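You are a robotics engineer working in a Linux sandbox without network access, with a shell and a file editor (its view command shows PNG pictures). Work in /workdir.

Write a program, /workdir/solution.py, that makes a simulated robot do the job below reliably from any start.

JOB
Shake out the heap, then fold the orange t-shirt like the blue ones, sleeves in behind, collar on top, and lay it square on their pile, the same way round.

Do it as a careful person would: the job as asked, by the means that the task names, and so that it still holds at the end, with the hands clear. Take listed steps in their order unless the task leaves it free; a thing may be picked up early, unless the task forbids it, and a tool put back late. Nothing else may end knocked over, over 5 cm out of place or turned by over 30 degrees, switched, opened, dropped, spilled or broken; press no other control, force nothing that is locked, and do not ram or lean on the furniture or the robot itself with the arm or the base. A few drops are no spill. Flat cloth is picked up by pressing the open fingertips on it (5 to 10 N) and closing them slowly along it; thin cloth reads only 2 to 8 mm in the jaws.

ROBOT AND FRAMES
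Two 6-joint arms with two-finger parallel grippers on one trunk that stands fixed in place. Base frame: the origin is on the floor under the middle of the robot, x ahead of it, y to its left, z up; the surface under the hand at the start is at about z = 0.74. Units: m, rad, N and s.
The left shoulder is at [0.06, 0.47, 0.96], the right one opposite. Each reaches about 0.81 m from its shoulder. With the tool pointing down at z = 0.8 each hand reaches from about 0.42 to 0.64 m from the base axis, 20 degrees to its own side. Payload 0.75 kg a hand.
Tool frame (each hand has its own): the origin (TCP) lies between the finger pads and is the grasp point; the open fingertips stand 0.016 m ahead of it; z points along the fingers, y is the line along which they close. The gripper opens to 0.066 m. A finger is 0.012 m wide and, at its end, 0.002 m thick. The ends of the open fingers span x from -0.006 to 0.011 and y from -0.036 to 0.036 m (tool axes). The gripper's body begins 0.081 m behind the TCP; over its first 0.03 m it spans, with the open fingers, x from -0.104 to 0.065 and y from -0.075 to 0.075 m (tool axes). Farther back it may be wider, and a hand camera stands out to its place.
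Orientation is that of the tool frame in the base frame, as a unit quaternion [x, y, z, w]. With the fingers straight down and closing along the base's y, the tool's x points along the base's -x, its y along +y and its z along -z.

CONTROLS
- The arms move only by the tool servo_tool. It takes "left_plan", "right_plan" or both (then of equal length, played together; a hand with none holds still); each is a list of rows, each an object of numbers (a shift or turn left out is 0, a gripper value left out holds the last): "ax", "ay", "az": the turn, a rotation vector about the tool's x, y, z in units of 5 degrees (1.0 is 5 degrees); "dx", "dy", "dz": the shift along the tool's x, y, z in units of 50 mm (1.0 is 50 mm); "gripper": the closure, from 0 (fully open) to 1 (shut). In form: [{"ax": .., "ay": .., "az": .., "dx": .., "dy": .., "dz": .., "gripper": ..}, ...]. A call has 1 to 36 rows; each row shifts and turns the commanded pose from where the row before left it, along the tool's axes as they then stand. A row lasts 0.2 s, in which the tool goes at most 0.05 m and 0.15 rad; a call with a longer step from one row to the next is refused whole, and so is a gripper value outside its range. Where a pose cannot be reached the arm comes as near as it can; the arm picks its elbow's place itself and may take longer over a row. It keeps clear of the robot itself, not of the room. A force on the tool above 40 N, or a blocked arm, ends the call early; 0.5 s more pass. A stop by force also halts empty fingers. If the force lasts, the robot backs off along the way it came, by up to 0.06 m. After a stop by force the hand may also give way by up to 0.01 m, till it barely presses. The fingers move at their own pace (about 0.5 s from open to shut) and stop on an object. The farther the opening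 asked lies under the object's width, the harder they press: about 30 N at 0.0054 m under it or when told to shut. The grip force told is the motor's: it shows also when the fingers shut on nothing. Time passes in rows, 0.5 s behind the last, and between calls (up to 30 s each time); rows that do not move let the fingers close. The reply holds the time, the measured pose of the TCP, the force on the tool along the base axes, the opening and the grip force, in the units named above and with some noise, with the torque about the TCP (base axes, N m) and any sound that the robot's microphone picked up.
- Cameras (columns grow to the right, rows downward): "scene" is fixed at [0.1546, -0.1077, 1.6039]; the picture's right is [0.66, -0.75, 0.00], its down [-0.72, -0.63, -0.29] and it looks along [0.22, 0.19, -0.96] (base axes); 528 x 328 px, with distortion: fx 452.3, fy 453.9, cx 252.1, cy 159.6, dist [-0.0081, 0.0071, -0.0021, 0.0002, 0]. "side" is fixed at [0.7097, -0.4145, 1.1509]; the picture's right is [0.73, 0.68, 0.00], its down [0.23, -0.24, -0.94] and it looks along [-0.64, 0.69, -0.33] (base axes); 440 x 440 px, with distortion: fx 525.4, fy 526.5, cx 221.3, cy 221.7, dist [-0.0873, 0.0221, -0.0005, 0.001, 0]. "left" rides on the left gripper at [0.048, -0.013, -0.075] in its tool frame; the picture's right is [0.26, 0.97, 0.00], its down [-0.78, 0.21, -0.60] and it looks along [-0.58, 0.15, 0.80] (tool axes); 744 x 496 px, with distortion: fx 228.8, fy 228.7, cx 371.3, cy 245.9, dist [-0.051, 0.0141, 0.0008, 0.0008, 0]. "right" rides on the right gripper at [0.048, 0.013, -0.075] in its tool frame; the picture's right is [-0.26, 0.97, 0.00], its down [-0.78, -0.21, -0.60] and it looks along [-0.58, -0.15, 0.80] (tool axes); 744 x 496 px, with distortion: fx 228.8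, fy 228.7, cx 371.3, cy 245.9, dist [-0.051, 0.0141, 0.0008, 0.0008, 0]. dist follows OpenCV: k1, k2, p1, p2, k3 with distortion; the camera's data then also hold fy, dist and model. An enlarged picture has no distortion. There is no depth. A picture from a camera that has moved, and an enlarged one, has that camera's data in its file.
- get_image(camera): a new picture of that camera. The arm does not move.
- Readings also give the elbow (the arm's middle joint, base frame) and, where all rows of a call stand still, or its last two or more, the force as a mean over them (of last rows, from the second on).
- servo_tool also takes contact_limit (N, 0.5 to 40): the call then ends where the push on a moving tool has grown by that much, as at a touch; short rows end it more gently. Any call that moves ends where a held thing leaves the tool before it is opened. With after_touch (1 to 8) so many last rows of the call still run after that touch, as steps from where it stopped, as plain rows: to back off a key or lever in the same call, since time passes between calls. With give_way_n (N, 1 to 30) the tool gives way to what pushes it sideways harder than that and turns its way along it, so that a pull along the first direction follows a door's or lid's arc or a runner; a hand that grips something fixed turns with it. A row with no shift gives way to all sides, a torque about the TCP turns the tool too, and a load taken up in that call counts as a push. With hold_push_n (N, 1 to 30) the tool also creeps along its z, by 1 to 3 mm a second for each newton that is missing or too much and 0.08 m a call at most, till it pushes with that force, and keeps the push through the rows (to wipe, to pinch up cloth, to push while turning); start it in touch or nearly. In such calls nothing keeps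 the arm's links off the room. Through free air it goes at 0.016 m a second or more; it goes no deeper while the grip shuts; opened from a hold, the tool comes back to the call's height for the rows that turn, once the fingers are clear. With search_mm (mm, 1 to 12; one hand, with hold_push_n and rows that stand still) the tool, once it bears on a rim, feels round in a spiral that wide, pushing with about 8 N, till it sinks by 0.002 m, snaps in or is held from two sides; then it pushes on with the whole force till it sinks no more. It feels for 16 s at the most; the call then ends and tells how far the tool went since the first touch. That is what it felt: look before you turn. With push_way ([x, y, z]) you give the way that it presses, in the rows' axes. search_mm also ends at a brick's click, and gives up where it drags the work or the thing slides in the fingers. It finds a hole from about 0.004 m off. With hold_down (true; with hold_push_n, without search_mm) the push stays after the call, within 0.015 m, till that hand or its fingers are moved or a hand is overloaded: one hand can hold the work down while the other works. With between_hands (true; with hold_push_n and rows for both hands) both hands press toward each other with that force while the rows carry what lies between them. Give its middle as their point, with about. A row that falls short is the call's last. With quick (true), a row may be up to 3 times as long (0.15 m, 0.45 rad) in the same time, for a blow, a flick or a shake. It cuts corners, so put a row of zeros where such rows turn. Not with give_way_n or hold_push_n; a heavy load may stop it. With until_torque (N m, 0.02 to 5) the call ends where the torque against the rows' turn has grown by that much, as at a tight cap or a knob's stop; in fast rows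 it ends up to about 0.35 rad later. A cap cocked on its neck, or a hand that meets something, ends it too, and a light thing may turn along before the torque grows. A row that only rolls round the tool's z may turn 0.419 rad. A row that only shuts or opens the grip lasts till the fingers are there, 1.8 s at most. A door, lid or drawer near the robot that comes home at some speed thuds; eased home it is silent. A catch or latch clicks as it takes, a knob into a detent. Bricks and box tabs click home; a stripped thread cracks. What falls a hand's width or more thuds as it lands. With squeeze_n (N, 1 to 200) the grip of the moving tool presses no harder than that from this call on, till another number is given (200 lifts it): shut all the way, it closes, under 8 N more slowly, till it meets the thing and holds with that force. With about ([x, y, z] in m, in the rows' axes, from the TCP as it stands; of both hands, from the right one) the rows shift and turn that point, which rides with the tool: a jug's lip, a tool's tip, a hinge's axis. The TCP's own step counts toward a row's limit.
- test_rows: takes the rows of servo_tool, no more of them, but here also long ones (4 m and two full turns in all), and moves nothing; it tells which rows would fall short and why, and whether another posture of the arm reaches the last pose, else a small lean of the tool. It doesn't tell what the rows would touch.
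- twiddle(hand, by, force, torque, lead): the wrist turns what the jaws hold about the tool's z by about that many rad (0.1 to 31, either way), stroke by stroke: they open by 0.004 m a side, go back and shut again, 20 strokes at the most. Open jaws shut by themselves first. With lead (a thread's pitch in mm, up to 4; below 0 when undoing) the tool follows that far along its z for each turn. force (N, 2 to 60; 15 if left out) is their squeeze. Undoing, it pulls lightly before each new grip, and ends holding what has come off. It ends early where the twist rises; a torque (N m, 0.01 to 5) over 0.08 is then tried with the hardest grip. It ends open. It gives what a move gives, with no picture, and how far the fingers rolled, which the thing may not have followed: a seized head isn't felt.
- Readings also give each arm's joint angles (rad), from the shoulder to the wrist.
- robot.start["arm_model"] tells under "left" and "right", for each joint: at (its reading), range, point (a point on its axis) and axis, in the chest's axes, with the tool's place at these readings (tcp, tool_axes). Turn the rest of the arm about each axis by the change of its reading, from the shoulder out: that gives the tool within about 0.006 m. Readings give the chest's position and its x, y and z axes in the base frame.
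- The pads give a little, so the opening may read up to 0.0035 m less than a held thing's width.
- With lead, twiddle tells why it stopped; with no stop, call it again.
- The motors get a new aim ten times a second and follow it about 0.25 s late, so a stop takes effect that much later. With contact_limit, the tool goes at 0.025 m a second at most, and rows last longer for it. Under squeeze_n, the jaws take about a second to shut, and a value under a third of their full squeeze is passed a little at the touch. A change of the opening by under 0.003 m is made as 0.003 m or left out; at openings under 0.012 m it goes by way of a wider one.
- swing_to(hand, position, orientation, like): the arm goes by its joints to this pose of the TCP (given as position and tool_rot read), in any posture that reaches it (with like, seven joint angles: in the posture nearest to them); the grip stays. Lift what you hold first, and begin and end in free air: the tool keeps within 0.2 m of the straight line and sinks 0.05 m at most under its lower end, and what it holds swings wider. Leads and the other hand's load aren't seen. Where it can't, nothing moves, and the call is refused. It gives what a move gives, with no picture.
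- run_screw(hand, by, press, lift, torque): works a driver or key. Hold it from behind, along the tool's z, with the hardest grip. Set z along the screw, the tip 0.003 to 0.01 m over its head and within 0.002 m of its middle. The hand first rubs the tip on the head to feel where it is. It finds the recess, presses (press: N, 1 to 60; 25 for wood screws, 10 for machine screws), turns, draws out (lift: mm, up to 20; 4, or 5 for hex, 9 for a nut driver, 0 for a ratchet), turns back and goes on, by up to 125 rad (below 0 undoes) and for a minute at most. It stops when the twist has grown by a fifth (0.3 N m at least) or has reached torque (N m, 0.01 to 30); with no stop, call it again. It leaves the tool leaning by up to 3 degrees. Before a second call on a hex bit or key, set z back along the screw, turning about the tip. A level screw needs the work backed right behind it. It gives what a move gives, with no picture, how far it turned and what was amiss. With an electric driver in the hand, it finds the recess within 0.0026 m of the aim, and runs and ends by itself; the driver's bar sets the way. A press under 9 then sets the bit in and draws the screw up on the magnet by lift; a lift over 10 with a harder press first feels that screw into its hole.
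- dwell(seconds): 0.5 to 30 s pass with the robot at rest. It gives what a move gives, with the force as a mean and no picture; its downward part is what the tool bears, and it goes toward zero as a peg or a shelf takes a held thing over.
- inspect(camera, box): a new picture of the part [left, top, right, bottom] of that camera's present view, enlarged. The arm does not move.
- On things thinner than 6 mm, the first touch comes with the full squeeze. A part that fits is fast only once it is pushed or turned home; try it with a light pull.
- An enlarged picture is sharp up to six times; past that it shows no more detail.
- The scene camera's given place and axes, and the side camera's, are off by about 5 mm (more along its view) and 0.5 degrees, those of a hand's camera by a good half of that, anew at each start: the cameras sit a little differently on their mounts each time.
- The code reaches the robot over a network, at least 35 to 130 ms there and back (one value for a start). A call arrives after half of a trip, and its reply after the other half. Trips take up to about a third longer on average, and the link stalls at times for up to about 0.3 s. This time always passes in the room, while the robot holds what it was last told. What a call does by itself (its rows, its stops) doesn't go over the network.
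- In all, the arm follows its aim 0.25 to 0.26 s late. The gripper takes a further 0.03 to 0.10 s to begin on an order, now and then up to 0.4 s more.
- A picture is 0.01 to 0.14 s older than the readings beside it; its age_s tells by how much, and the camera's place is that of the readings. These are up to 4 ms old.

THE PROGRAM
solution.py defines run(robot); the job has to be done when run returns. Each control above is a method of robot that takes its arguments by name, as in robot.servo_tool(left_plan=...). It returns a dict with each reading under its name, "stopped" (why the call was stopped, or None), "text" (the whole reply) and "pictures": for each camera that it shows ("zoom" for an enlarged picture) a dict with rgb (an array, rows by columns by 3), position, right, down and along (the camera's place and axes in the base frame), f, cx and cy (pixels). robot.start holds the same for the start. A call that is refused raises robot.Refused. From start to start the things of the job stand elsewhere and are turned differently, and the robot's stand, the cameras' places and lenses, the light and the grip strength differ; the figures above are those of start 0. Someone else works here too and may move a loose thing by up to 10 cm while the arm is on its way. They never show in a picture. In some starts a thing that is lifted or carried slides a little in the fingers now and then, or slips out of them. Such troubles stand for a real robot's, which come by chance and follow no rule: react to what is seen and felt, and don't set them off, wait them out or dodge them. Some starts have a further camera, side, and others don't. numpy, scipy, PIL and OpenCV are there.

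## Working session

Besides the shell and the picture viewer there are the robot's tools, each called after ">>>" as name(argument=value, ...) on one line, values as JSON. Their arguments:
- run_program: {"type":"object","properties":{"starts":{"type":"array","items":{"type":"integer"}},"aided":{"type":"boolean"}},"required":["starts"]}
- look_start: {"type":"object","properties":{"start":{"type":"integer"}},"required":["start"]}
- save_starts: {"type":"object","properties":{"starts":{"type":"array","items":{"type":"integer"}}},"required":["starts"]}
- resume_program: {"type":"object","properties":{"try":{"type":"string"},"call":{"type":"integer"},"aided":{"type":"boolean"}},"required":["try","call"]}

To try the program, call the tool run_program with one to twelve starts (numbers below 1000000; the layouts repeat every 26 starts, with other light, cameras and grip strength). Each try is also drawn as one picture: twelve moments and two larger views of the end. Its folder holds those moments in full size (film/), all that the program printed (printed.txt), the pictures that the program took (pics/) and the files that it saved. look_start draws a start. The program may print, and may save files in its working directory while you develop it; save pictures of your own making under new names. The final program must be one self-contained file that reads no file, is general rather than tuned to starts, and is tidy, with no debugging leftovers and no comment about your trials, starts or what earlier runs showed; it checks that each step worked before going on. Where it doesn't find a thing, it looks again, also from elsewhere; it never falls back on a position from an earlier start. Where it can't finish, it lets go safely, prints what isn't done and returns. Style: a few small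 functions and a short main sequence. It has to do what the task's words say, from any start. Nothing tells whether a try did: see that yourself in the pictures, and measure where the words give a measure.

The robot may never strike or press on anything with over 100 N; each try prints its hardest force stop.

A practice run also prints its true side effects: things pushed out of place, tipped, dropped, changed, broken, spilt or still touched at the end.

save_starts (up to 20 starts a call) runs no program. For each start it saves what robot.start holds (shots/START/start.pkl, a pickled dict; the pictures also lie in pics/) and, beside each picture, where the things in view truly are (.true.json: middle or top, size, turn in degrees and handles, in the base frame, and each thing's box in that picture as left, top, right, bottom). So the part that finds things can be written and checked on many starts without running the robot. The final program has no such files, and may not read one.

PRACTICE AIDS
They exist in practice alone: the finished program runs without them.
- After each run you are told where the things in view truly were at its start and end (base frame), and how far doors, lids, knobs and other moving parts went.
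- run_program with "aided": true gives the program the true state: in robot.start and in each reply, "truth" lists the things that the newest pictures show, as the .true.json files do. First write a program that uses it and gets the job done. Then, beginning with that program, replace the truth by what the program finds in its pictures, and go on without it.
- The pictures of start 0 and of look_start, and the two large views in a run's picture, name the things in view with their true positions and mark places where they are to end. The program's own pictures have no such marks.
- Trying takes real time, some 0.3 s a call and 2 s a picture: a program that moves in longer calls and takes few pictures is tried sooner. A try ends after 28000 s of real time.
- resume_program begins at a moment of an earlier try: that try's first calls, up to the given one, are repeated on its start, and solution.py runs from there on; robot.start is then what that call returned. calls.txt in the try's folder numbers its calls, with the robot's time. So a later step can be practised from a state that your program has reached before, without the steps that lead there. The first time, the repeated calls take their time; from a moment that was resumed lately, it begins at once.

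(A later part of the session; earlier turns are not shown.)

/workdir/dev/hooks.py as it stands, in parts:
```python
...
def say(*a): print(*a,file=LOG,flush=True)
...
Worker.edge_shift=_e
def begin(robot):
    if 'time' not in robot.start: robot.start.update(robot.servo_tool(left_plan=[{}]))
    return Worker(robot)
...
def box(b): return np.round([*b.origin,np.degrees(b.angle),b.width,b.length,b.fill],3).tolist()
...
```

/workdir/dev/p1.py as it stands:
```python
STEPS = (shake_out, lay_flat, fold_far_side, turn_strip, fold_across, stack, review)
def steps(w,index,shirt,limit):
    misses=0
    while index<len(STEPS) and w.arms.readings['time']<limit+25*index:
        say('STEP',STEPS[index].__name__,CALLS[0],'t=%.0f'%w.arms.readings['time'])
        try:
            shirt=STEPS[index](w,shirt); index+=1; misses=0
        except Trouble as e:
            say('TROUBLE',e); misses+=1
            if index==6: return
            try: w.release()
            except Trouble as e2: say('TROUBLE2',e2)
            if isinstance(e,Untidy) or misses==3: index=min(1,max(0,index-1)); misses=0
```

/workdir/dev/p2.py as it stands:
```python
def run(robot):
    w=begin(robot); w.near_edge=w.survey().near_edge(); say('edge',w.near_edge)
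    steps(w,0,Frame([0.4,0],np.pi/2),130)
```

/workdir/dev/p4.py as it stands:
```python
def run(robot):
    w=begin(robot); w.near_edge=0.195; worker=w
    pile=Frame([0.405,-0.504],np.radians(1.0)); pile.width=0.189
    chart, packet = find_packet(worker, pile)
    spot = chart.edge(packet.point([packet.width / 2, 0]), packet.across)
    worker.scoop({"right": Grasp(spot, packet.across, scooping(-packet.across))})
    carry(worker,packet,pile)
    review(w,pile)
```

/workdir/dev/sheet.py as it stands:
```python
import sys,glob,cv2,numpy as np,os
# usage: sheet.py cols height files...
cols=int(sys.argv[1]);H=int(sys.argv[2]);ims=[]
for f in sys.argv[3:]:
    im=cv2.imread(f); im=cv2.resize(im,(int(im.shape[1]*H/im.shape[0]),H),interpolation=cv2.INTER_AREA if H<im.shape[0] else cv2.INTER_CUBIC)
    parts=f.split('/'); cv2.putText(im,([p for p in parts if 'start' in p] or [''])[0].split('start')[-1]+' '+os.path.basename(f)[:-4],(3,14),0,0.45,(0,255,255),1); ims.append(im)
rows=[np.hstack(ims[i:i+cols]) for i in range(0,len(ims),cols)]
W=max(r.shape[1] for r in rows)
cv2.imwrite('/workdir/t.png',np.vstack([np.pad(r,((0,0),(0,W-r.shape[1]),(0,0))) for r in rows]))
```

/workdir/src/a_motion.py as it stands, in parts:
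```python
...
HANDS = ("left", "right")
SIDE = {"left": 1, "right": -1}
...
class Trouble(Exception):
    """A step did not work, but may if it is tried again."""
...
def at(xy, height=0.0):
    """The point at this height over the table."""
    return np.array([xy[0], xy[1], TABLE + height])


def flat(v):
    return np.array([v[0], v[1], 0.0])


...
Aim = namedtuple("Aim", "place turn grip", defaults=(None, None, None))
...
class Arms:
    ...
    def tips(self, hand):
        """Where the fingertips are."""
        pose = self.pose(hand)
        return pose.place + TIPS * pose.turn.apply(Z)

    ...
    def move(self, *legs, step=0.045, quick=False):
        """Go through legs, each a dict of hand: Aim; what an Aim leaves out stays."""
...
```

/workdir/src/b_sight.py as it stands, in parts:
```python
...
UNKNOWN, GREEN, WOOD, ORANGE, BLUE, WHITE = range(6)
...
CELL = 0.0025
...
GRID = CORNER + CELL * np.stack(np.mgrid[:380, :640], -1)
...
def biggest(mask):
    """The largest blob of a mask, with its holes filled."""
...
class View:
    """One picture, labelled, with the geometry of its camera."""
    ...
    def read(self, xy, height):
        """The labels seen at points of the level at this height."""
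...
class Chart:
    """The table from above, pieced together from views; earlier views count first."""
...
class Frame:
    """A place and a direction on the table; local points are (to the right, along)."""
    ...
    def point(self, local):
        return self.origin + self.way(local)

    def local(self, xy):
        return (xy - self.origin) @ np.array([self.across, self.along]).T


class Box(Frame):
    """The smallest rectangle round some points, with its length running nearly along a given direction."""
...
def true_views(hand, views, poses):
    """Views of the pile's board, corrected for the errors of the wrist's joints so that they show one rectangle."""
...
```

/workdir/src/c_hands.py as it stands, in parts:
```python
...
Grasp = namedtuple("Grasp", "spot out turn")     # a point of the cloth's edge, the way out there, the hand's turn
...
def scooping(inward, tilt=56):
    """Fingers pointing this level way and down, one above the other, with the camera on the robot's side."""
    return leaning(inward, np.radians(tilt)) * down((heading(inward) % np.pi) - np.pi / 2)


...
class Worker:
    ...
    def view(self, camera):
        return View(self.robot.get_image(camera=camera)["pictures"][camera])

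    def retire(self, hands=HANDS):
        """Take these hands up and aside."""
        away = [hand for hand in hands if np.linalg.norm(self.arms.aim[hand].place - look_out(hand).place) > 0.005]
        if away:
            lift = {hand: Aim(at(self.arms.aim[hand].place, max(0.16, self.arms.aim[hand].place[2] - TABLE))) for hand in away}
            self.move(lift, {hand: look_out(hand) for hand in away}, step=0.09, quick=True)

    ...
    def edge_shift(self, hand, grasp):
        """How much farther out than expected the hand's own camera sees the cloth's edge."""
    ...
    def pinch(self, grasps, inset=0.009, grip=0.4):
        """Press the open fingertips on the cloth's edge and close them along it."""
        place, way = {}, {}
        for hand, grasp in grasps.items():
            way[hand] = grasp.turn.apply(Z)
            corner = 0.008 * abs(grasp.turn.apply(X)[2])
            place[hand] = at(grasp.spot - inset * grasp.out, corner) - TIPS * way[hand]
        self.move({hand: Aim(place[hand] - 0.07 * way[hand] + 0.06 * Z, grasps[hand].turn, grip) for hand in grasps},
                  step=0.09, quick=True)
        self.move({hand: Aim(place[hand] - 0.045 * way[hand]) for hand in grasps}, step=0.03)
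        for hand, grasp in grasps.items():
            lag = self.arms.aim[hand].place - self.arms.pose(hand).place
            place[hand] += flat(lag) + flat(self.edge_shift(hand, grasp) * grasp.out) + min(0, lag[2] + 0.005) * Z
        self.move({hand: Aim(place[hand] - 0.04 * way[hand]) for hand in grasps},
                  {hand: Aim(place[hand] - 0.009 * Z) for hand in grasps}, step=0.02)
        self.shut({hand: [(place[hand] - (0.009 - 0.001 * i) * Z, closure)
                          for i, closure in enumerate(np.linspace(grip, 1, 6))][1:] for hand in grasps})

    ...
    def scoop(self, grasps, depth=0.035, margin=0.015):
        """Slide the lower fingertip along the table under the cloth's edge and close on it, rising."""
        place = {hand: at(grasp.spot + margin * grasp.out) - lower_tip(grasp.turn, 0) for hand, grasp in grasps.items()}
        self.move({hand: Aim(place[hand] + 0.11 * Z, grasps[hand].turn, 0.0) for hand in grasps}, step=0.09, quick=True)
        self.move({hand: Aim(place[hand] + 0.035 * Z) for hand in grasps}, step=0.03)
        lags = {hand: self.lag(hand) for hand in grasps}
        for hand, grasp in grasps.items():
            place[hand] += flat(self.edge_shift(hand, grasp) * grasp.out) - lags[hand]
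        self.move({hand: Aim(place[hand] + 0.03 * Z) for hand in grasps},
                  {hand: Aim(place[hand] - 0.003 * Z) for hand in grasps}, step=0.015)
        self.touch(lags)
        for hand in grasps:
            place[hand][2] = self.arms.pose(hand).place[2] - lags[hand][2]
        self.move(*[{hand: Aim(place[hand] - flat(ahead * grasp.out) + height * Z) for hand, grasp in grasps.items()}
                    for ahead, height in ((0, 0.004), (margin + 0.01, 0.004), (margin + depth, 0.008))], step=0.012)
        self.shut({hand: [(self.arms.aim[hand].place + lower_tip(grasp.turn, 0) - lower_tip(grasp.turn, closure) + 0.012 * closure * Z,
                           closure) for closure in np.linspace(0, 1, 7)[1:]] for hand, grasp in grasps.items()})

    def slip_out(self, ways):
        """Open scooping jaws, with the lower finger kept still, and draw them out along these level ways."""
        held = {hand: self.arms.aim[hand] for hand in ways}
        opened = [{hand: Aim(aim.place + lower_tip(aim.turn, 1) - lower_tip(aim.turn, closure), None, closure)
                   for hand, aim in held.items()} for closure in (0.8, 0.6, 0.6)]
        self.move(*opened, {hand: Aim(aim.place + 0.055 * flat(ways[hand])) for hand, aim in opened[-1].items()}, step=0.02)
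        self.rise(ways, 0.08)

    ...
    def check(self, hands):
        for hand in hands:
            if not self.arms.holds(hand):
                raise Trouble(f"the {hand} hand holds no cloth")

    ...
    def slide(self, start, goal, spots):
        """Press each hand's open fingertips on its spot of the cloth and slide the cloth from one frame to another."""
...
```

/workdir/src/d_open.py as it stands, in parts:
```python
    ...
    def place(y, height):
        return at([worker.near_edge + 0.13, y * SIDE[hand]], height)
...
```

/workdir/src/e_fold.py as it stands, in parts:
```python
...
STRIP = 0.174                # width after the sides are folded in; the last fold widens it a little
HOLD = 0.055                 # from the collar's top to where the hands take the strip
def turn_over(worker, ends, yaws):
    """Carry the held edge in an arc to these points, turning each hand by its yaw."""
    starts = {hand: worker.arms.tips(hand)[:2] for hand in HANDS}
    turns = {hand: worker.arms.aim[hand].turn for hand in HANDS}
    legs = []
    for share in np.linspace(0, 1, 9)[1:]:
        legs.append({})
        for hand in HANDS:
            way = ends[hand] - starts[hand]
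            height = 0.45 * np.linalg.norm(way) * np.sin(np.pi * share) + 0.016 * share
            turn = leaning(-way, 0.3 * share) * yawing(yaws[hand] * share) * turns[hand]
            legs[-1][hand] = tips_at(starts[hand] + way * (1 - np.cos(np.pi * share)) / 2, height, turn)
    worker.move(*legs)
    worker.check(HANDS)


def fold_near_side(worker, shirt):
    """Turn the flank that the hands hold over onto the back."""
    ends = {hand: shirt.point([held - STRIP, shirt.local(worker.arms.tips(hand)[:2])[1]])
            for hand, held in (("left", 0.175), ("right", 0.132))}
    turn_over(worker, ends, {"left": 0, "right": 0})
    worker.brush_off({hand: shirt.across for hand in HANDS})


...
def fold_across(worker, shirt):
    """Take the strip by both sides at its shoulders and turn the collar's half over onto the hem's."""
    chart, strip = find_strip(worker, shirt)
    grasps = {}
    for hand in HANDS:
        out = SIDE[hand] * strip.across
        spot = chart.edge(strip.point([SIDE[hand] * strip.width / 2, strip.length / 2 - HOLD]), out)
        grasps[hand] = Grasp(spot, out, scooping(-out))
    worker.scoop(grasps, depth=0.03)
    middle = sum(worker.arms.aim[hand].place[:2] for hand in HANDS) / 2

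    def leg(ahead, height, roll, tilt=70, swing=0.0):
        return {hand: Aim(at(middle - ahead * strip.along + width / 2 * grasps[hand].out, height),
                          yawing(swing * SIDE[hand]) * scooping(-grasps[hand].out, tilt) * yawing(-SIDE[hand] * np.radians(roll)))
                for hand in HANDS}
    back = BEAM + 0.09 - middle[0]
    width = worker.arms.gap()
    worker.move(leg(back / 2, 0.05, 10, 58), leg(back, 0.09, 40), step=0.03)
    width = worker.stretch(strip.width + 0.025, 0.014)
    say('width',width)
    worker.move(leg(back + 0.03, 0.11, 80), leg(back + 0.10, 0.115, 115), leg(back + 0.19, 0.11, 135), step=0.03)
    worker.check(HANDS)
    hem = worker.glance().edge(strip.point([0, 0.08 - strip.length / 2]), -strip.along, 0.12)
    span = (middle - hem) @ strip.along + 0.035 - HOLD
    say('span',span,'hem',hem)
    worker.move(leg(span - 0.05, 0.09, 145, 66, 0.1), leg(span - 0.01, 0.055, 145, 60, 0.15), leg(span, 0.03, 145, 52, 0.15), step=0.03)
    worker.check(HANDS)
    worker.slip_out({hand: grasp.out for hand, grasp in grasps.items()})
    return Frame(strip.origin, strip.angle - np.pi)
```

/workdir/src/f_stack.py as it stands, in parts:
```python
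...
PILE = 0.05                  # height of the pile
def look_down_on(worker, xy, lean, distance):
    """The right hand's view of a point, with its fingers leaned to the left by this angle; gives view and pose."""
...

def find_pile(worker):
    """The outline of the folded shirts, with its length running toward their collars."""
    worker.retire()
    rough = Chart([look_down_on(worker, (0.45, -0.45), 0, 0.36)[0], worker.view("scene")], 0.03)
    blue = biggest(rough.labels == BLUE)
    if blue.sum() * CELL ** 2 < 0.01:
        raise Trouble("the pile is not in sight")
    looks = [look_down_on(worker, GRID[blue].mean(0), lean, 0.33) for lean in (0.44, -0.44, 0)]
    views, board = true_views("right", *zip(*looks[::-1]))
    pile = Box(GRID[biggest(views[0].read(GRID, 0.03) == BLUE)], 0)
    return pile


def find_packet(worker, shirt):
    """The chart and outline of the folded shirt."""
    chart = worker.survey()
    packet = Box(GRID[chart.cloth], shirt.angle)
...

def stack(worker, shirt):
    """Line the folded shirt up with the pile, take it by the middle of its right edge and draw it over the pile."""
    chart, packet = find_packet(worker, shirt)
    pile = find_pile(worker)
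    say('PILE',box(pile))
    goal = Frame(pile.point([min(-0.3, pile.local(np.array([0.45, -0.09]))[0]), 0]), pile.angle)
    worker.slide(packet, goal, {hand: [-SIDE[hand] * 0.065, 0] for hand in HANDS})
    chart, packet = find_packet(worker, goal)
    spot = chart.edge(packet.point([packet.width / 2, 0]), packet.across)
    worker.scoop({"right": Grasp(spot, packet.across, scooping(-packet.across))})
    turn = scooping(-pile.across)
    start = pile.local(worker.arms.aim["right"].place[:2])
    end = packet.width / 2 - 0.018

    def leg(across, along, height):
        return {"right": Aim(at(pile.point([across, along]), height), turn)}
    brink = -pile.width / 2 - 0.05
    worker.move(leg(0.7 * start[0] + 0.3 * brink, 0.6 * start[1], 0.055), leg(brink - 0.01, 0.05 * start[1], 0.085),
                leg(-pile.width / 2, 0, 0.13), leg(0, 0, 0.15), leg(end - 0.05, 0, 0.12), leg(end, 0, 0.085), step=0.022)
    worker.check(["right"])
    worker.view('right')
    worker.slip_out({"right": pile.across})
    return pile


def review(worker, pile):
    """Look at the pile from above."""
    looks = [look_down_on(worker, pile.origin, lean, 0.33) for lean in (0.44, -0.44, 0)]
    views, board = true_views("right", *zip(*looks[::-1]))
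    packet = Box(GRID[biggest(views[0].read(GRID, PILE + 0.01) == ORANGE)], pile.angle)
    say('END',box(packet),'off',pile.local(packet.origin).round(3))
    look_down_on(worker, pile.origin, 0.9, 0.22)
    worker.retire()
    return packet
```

>>> resume_program(try="045_start0", call=126)

```text
start 0: the program ran to its end; ended at 200 s after 37 calls; force stops 0; side effects: none; picture: runs/046_start0/film.png
truly, at the start (base frame, m): orange t-shirt middle [0.346, -0.042, 0.774], its own corners (two of the hem, then the upper outer ends) [[0.277, -0.037, 0.742], [0.333, -0.042, 0.741], [0.367, -0.138, 0.741], [0.293, 0.044, 0.745]], the middle of its top edge [0.437, -0.055, 0.742], 21% lying open
truly, at the end (base frame, m): orange t-shirt middle [0.409, -0.506, 0.804], its own corners (two of the hem, then the upper outer ends) [[0.504, -0.45, 0.794], [0.465, -0.507, 0.803], [0.469, -0.532, 0.813], [0.358, -0.484, 0.806]], the middle of its top edge [0.511, -0.503, 0.796], 26% lying open; pile board middle [0.418, -0.504, 0.744], turned -90.0 degrees
```

```bash
cd /workdir; D=$(ls -d runs/* | tail -1); grep -E 'carry|END' $D/log.txt | cut -c1-150; python3 dev/sheet.py 4 320 $(ls $D/pics/*.png | tail -10)
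```

```text
13 [carry<run] t=181.8 r:[0.402, -0.332, 0.788] e=[0, 8, -3] o=5.5 F=[-2.4, 1.5, -4.6] 
16 [carry<run] t=183.7 r:[0.406, -0.423, 0.85] e=[2, 7, -5] o=5.5 F=[-2.4, 1.7, -6.5] 
19 [carry<run] t=185.3 r:[0.41, -0.491, 0.818] e=[5, 8, 3] o=5.5 F=[-6.5, 4.9, 4.3] 
21 [carry<run] t=187.2 r:[0.415, -0.592, 0.809] e=[8, 2, 1] o=5.5 F=[2.2, -3.0, 0.3] 
23 [slip_out<carry] t=189.1 r:[0.415, -0.633, 0.818] e=[7, 9, -1] o=26.9 F=[-7.6, 7.7, 2.9] 
END [0.407, -0.517, -2.203, 0.198, 0.199, 0.85] off [0.013 0.002]
```

View /workdir/t.png

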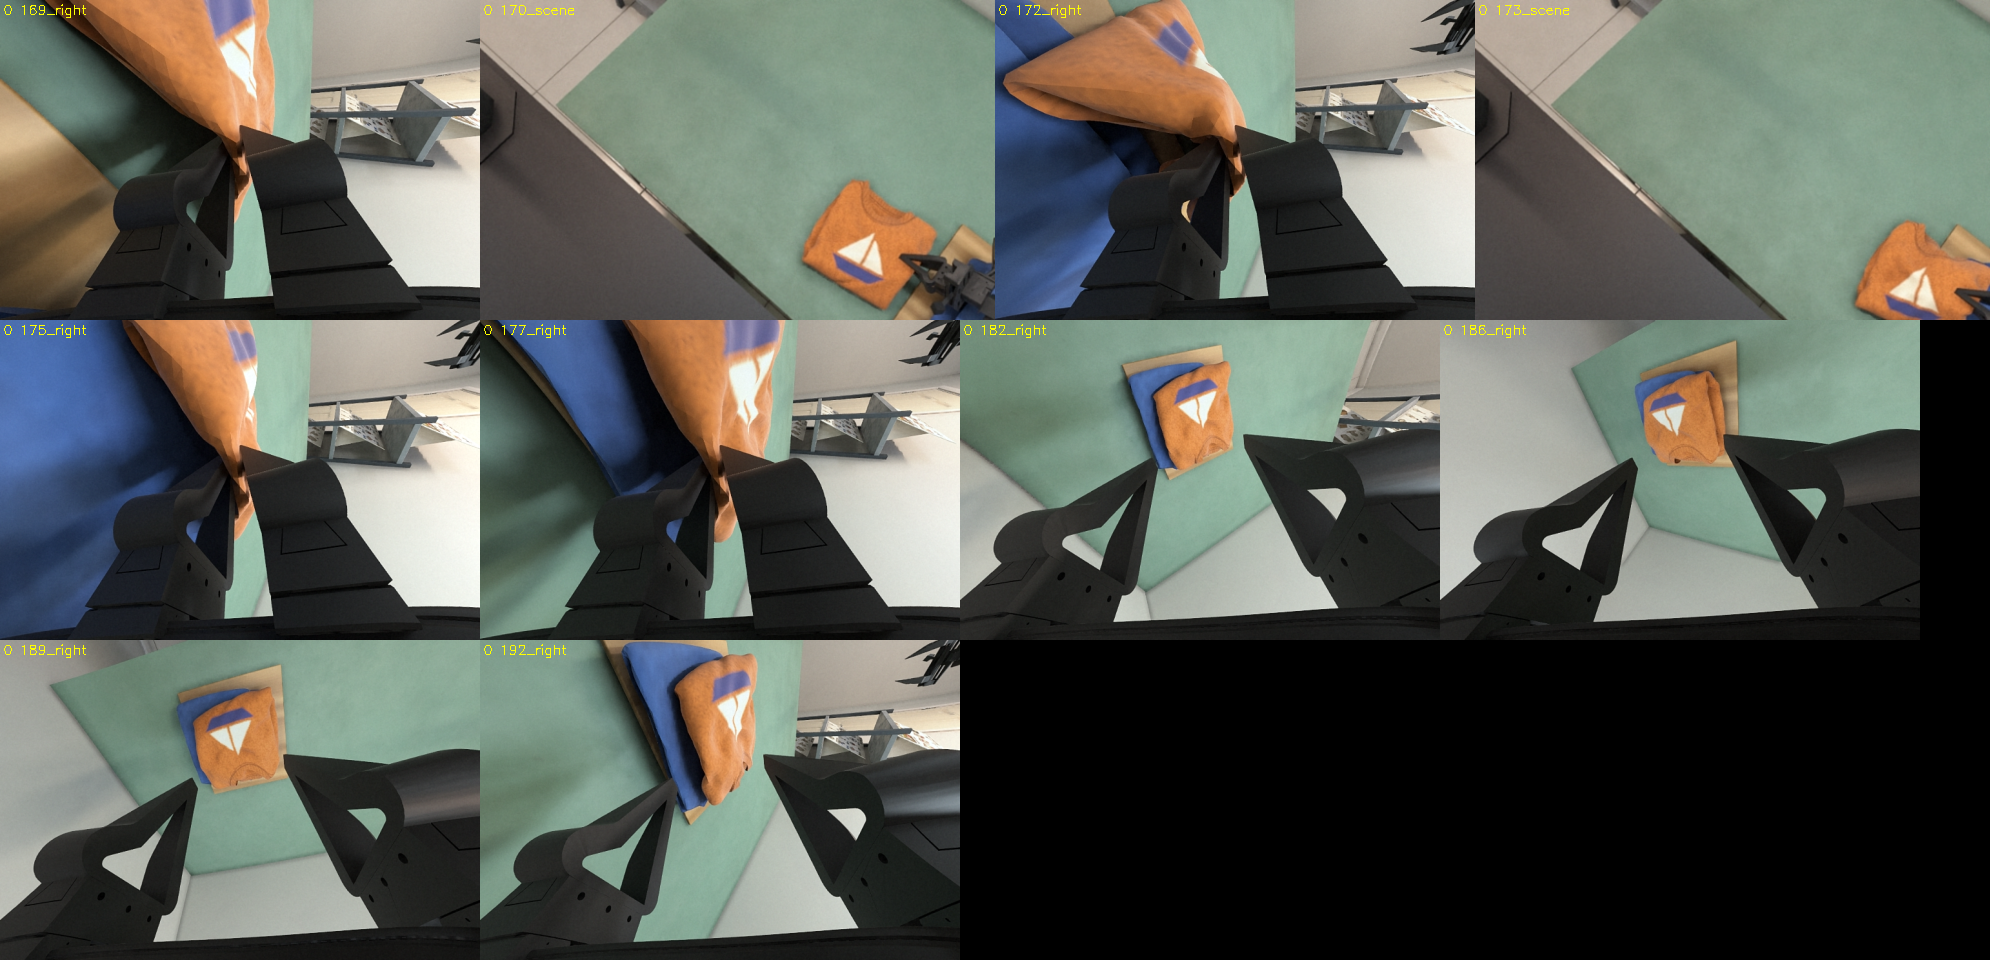

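```bash
cd /workdir; cat >> dev/hooks.py <<'E'
_vi=View.__init__
def _vinit(s,p): _vi(s,p); s.rgb=p['rgb']
View.__init__=_vinit
def top(view,frame,height,name='top'):
    g=np.stack(np.meshgrid(np.arange(-.17,.17,.00075),np.arange(.17,-.17,-.00075)),-1); v=copy.copy(view); out=[]
    for c in (2,1,0):
        v.labels=np.ascontiguousarray(view.rgb[...,c]); out.append(v.read(frame.point(g),height))
    im=cv2.GaussianBlur(np.dstack(out),(0,0),0.9); P=lambda a,b:(int((a+.17)/.00075),int((.17-b)/.00075))
    cv2.rectangle(im,P(-.0945,.1145),P(.0945,-.1145),(0,255,255),1)
    for d in (-.025,.025): cv2.rectangle(im,P(-.0945-d,.1145+d),P(.0945+d,-.1145-d),(255,255,255),1)
    cv2.imwrite('%s_%03d.png'%(name,CALLS[0]),im)
E
python3 - <<'E'
s=open('src/f_stack.py').read()
s=s.replace("    return pile\n\n\ndef find_packet","    top(views[0],pile,0.04); say('BOARD',board.origin.round(3),np.degrees(board.angle).round(1))\n    return pile\n\n\ndef find_packet")
s=s.replace("    look_down_on(worker, pile.origin, 0.9, 0.22)\n","    top(views[0],pile,0.06); top(views[1],pile,0.06,'topl'); say('BOARD',board.origin.round(3),np.degrees(board.angle).round(1))\n    look_down_on(worker, pile.origin, 0.9, 0.22)\n")
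open('src/f_stack.py','w').write(s)
E
cat > dev/c1.py <<'E'
def carry(worker,packet,pile):
    start = pile.local(worker.arms.aim["right"].place[:2])
    end = packet.width / 2 - 0.012
    def leg(across, along, height, tilt=56):
        return {"right": Aim(at(pile.point([across, along]), height), scooping(-pile.across,tilt))}
    edge = -pile.width / 2
    worker.move(leg(start[0] + 0.02, start[1], 0.05, 45), leg(edge - 0.15, 0, 0.07, 38), leg(edge - 0.07, 0, 0.07, 38), step=0.022)
    worker.move(leg(edge - 0.02, 0, 0.11, 50), leg(edge + 0.02, 0, 0.12), step=0.022)
    worker.view('right')
    worker.move(leg(edge + 0.06, 0, 0.105), leg(edge + 0.09, 0, 0.082), step=0.022)
    worker.view('right')
    worker.move(leg(end + 0.015, 0, 0.072), leg(end, 0, 0.068), step=0.022)
    worker.check(["right"])
    worker.view('right')
    worker.slip_out({"right": pile.across})
E
cat > e <<'E'
#!/bin/bash
cd /workdir; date; D=$(ls -d runs/* | tail -1); echo $D; grep -E 'carry|END|TROUBLE|BOARD' $D/log.txt | sed -E 's/ F=\[[^]]*\]//g' | cut -c1-150; python3 dev/sheet.py 3 450 $(ls $D/top*.png) $(ls $D/pics/*.png | tail -1)
E
chmod +x e; ./mk dev/c1.py dev/p4.py
```

```text
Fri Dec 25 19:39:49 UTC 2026
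```

>>> resume_program(try="045_start0", call=126)

```text
start 0: the program ran to its end; ended at 200 s after 34 calls; force stops 0; side effects: none; picture: runs/047_start0/film.png
truly, at the start (base frame, m): orange t-shirt middle [0.346, -0.042, 0.774], its own corners (two of the hem, then the upper outer ends) [[0.277, -0.037, 0.742], [0.333, -0.042, 0.741], [0.367, -0.138, 0.741], [0.293, 0.044, 0.745]], the middle of its top edge [0.437, -0.055, 0.742], 21% lying open
truly, at the end (base frame, m): orange t-shirt middle [0.407, -0.451, 0.793], its own corners (two of the hem, then the upper outer ends) [[0.422, -0.3, 0.751], [0.453, -0.356, 0.75], [0.468, -0.481, 0.794], [0.37, -0.431, 0.802]], the middle of its top edge [0.503, -0.467, 0.791], 33% lying open; folded blue t-shirt middle [0.413, -0.508, 0.779], turned -89.0 degrees; folded blue t-shirt middle [0.423, -0.504, 0.758], turned -91.0 degrees; pile board middle [0.418, -0.503, 0.744], turned -90.0 degrees
```

```bash
cd /workdir; ./e
```

```text
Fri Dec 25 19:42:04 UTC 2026
runs/047_start0
13 [carry<run] t=182.2 r:[0.409, -0.335, 0.808] e=[7, 5, -2] o=4.3 
14 [carry<run] t=183.7 r:[0.407, -0.424, 0.862] e=[3, 5, 2] o=4.3 
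16 [carry<run] t=185.2 r:[0.41, -0.491, 0.824] e=[5, 9, 2] o=4.3 
18 [carry<run] t=187.1 r:[0.415, -0.585, 0.809] e=[8, 2, 1] o=4.3 
20 [slip_out<carry] t=189.0 r:[0.415, -0.626, 0.819] e=[7, 8, 0] o=26.5 
END [0.409, -0.455, 33.024, 0.282, 0.177, 0.647] off [-0.049  0.005]
BOARD [ 0.369 -0.484] 1.0
```

View /workdir/t.png

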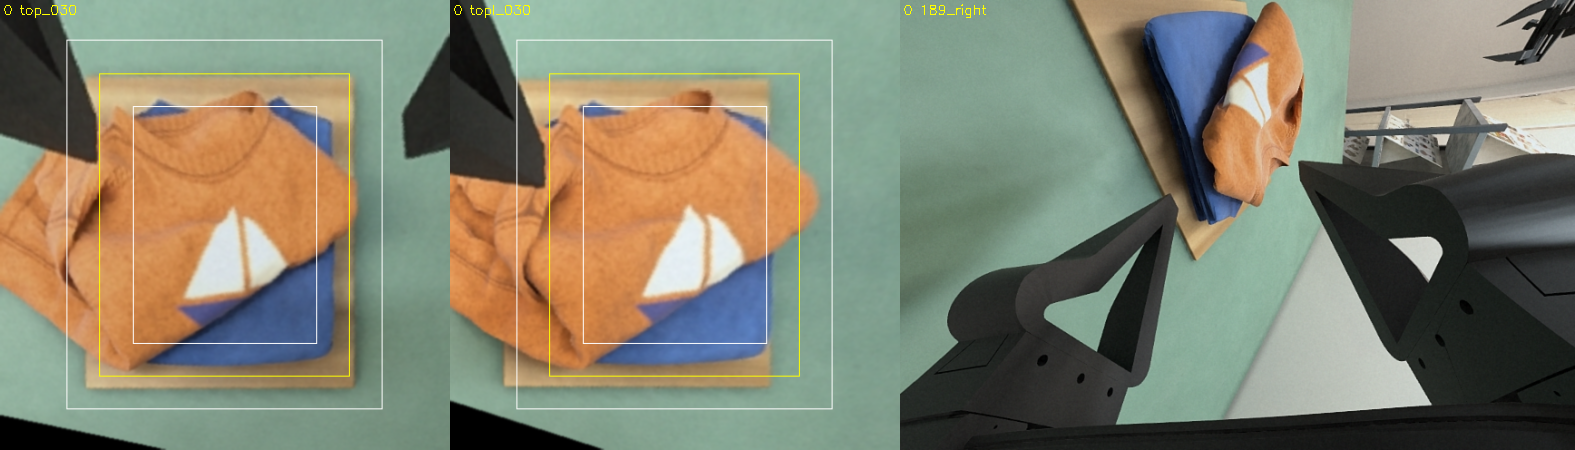

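```bash
cd /workdir; grep -E 'scoop' runs/046*/log.txt runs/047*/log.txt | cut -c1-150; python3 - <<'E'
s=open('src/c_hands.py').read()
s=s.replace("((0, 0.004), (margin + 0.01, 0.004), (margin + depth, 0.008))","((0, 0.003), (margin + depth - 0.02, 0.003), (margin + depth, 0.007))")
open('src/c_hands.py','w').write(s)
s=open('src/f_stack.py').read()
i=s.index('def find_pile'); j=s.index('def find_packet')
s=s[:i]+'''def find_pile(worker):
    """The outline of the folded shirts, with its length running toward their collars."""
    worker.retire()
    rough = Chart([look_down_on(worker, (0.45, -0.45), 0, 0.36)[0], worker.view("scene")], 0.03)
    blue = biggest(rough.labels == BLUE)
    if blue.sum() * CELL ** 2 < 0.01:
        raise Trouble("the pile is not in sight")
    looks = [look_down_on(worker, GRID[blue].mean(0), lean, 0.33) for lean in (0.44, -0.44, 0)]
    views, board = true_views("right", *zip(*looks[::-1]))
    pile = Box(GRID[biggest(views[0].read(GRID, 0.03) == BLUE)], 0)
    pile.look = GRID[blue].mean(0), views[0]
    top(views[0],pile,0.04); say('BOARD',board.origin.round(3),np.degrees(board.angle).round(1))
    return pile


'''+s[j:]
i=s.index('def review')
s=s[:i]+'''def review(worker, pile):
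    """Look at the pile from above."""
    target, before = pile.look
    view = look_down_on(worker, target, 0, 0.33)[0]
    view.axes = before.axes
    packet = Box(GRID[biggest(view.read(GRID, PILE + 0.005) == ORANGE)], pile.angle)
    say('END',box(packet),'off',pile.local(packet.origin).round(3))
    top(view,pile,PILE+0.005)
    look_down_on(worker, pile.origin, 0.9, 0.22)
    worker.retire()
    return packet
'''
open('src/f_stack.py','w').write(s)
E
cat > dev/p4.py <<'E'
def run(robot):
    w=begin(robot); w.near_edge=0.195; worker=w
    chart, packet = find_packet(worker, Frame([0,0],0))
    pile=find_pile(w); say('PILE',box(pile))
    spot = chart.edge(packet.point([packet.width / 2, 0]), packet.across)
    worker.scoop({"right": Grasp(spot, packet.across, scooping(-packet.across))},depth=0.052)
    carry(worker,packet,pile)
    review(w,pile)
E
sed -i 's/end = packet.width \/ 2 - 0.012/end = packet.width \/ 2 - 0.03/' dev/c1.py; sed -i "s/'carry|END/'shut|carry|END/" e; ./mk dev/c1.py dev/p4.py
```

```text
runs/046_start0/log.txt:3 [scoop<run] t=169.9 r:[0.392, -0.188, 0.894] e=[6, 1, 6] o=65.5 F=[2.5, 0.2, 2.0] 
runs/046_start0/log.txt:4 [scoop<run] t=171.0 r:[0.393, -0.188, 0.818] e=[7, 1, 5] o=65.5 F=[-2.6, -2.9, 3.8] 
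runs/046_start0/log.txt:6 [scoop<run] t=172.7 r:[0.382, -0.205, 0.774] e=[3, 3, 3] o=65.5 F=[-5.7, -1.7, 4.8] 
runs/046_start0/log.txt:7 [touch<scoop] t=173.4 r:[0.383, -0.204, 0.77] e=[3, 3, 3] o=65.5 F=[-5.1, -1.9, 4.9] 
runs/046_start0/log.txt:8 [touch<scoop] t=174.2 r:[0.382, -0.205, 0.767] e=[3, 3, 5] o=65.1 F=[-6.4, -3.4, 7.8] 
runs/046_start0/log.txt:9 [touch<scoop] t=174.9 r:[0.383, -0.206, 0.766] e=[3, 2, 8] o=64.4 F=[-10.4, -6.2, 15.4] 
runs/046_start0/log.txt:10 [touch<scoop] t=175.7 r:[0.383, -0.206, 0.766] e=[3, 2, 11] o=63.6 F=[-12.0, -10.3, 21.3] 
runs/046_start0/log.txt:11 [scoop<run] t=177.7 r:[0.385, -0.159, 0.772] e=[5, -1, 3] o=65.5 F=[-5.8, -4.4, 4.9] 
runs/046_start0/log.txt:12 [shut<scoop] t=179.4 r:[0.387, -0.17, 0.759] e=[8, 6, 6] o=5.5 F=[1.2, 1.5, 2.1] 
runs/047_start0/log.txt:3 [scoop<run] t=170.1 r:[0.393, -0.187, 0.892] e=[7, 2, 4] o=65.5 F=[1.7, -0.3, 4.4] 
runs/047_start0/log.txt:4 [scoop<run] t=171.2 r:[0.392, -0.188, 0.817] e=[6, 1, 4] o=65.5 F=[-2.5, -2.6, 3.8] 
runs/047_start0/log.txt:6 [scoop<run] t=172.9 r:[0.383, -0.205, 0.774] e=[3, 3, 3] o=65.5 F=[-5.7, -1.0, 5.0] 
runs/047_start0/log.txt:7 [touch<scoop] t=173.7 r:[0.383, -0.205, 0.77] e=[3, 3, 4] o=65.5 F=[-6.5, -1.3, 5.2] 
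runs/047_start0/log.txt:8 [touch<scoop] t=174.4 r:[0.383, -0.206, 0.767] e=[3, 2, 5] o=65.1 F=[-6.8, -3.0, 8.7] 
runs/047_start0/log.txt:9 [touch<scoop] t=175.2 r:[0.383, -0.206, 0.766] e=[3, 2, 8] o=64.4 F=[-9.6, -8.4, 15.5] 
runs/047_start0/log.txt:10 [touch<scoop] t=175.9 r:[0.383, -0.206, 0.766] e=[3, 2, 11] o=63.6 F=[-11.9, -9.7, 22.1] 
runs/047_start0/log.txt:11 [scoop<run] t=177.8 r:[0.386, -0.159, 0.772] e=[5, -1, 3] o=65.5 F=[-5.8, -4.0, 5.1] 
runs/047_start0/log.txt:12 [shut<scoop] t=179.6 r:[0.388, -0.171, 0.759] e=[7, 6, 6] o=4.3 F=[1.5, 2.4, 2.3] 
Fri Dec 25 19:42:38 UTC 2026
```

>>> resume_program(try="045_start0", call=126)

```text
start 0: the program ran to its end; ended at 204 s after 40 calls; force stops 0; side effects: none; picture: runs/048_start0/film.png
truly, at the start (base frame, m): orange t-shirt middle [0.346, -0.042, 0.774], its own corners (two of the hem, then the upper outer ends) [[0.277, -0.037, 0.742], [0.333, -0.042, 0.741], [0.367, -0.138, 0.741], [0.293, 0.044, 0.745]], the middle of its top edge [0.437, -0.055, 0.742], 21% lying open
truly, at the end (base frame, m): orange t-shirt middle [0.405, -0.502, 0.807], its own corners (two of the hem, then the upper outer ends) [[0.5, -0.427, 0.798], [0.463, -0.504, 0.803], [0.469, -0.527, 0.81], [0.353, -0.485, 0.805]], the middle of its top edge [0.507, -0.484, 0.797], 25% lying open; folded blue t-shirt middle [0.413, -0.514, 0.779], turned -88.0 degrees; folded blue t-shirt middle [0.423, -0.505, 0.758], turned -91.0 degrees; pile board middle [0.418, -0.503, 0.744], turned -90.0 degrees
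```

```bash
cd /workdir; ./e
```

```text
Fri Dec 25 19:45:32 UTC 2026
runs/048_start0
BOARD [ 0.411 -0.501] -0.4
24 [shut<scoop] t=187.7 r:[0.388, -0.154, 0.758] e=[7, 5, 5] o=9.4 
25 [carry<run] t=190.3 r:[0.412, -0.338, 0.808] e=[7, 3, -2] o=9.0 
26 [carry<run] t=191.8 r:[0.409, -0.427, 0.861] e=[4, 5, 1] o=9.0 
28 [carry<run] t=193.3 r:[0.411, -0.493, 0.824] e=[6, 8, 2] o=9.0 
30 [carry<run] t=195.0 r:[0.414, -0.568, 0.81] e=[9, 1, 2] o=9.0 
32 [slip_out<carry] t=196.9 r:[0.413, -0.608, 0.82] e=[8, 8, 0] o=26.9 
END [0.414, -0.507, 5.315, 0.201, 0.207, 0.856] off [0.003 0.009]
```

View /workdir/t.png

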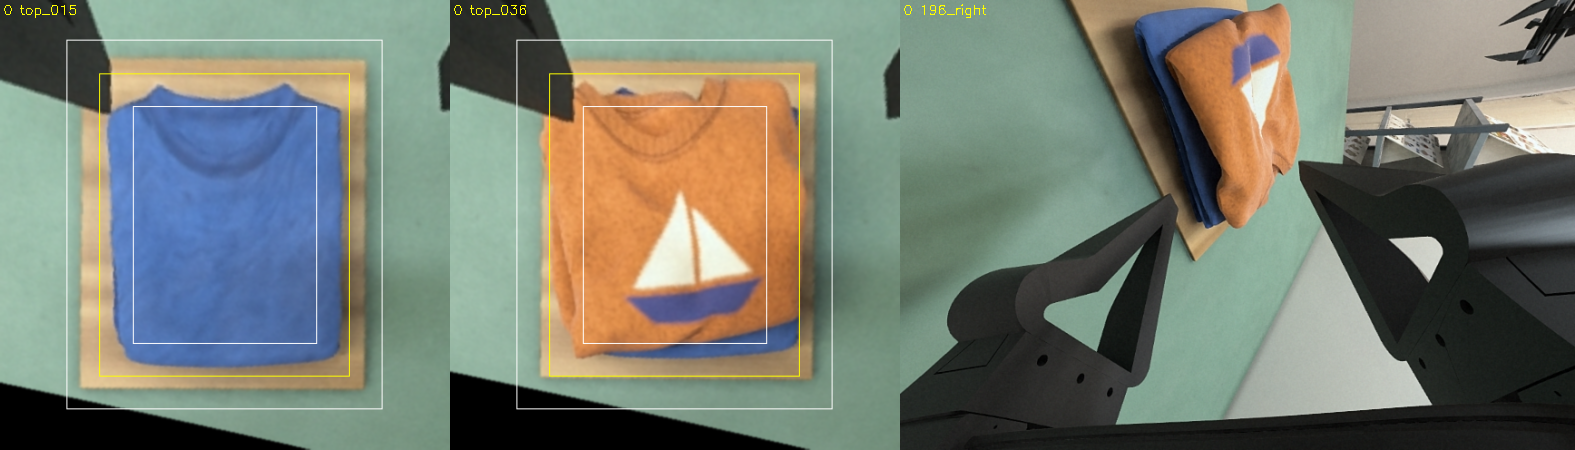

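```bash
cd /workdir; python3 - <<'E'
s=open('src/f_stack.py').read()
i=s.index('def stack'); j=s.index('def review')
s=s[:i]+'''def draw_over(worker, packet, pile):
    """Draw the held shirt along the table, up over the pile's edge and onto the pile."""
    def leg(across, height, tilt=56):
        return {"right": Aim(at(pile.point([across, along]), height) - lag, scooping(-pile.across, tilt))}
    across, along = pile.local(worker.arms.aim["right"].place[:2])
    edge, lag = -pile.width / 2, np.zeros(3)
    first = leg(across + 0.02, 0.05, 45)
    inset, along = packet.local(worker.arms.tips("right")[:2] + worker.offset)
    worker.move(first, leg(max(edge - 0.15, across + 0.03), 0.07, 38), leg(edge - 0.07, 0.07, 38), step=0.022)
    lag = worker.lag("right")
    end = inset + 0.013
    worker.move(leg(edge - 0.02, 0.11, 50), leg(edge + 0.02, 0.12), leg(edge + 0.06, 0.105), leg(edge + 0.09, 0.082),
                leg(end + 0.015, 0.072), leg(end + 0.005, 0.068), step=0.022)
    worker.check(["right"])
    worker.slip_out({"right": pile.across})


def stack(worker, shirt):
    """Line the folded shirt up with the pile, take it by the middle of its right edge and draw it over the pile."""
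    chart, packet = find_packet(worker, shirt)
    pile = find_pile(worker)
    say('PILE',box(pile))
    goal = Frame(pile.point([min(-0.3, pile.local(np.array([0.45, -0.09]))[0]), 0]), pile.angle)
    worker.slide(packet, goal, {hand: [-SIDE[hand] * 0.065, 0] for hand in HANDS})
    chart, packet = find_packet(worker, goal)
    spot = chart.edge(packet.point([packet.width / 2, -0.008]), packet.across)
    shift = worker.scoop({"right": Grasp(spot, packet.across, scooping(-packet.across))}, depth=0.052)["right"]
    worker.offset = -shift * packet.across
    say('grip',worker.arms.readings['right_opening'])
    draw_over(worker, packet, pile)
    return pile


'''+s[j:]
open('src/f_stack.py','w').write(s)
s=open('src/c_hands.py').read()
s=s.replace('''        for hand, grasp in grasps.items():
            place[hand] += flat(self.edge_shift(hand, grasp) * grasp.out) - lags[hand]
''','''        shifts = {hand: self.edge_shift(hand, grasp) for hand, grasp in grasps.items()}
        for hand, grasp in grasps.items():
            place[hand] += flat(shifts[hand] * grasp.out) - lags[hand]
''')
s=s.replace('''for closure in np.linspace(0, 1, 7)[1:]] for hand, grasp in grasps.items()})
''','''for closure in np.linspace(0, 1, 7)[1:]] for hand, grasp in grasps.items()})
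        return shifts
''')
open('src/c_hands.py','w').write(s)
s=open('src/e_fold.py').read()
s=s.replace("+ 0.035 - HOLD","+ 0.055 - HOLD")
s=s.replace('''    for hand in HANDS:
        across, along = shirt.local(worker.arms.tips(hand)[:2])
        ends[hand] = shirt.point([2 * (crease(along) + STRIP) - across, along])''','''    for hand, width in (("left", STRIP - 0.003), ("right", STRIP + 0.006)):
        across, along = shirt.local(worker.arms.tips(hand)[:2])
        ends[hand] = shirt.point([2 * (crease(along) + width) - across, along])''')
s=s.replace('(("left", 0.175), ("right", 0.132))','(("left", 0.178), ("right", 0.128))')
open('src/e_fold.py','w').write(s)
s=open('dev/hooks.py').read()
s=s.replace("def begin(robot):","np.set_printoptions(suppress=True,linewidth=200)\ndef begin(robot):")
open('dev/hooks.py','w').write(s)
E
./mk dev/p1.py dev/p2.py
```

```text
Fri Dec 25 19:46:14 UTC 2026
```

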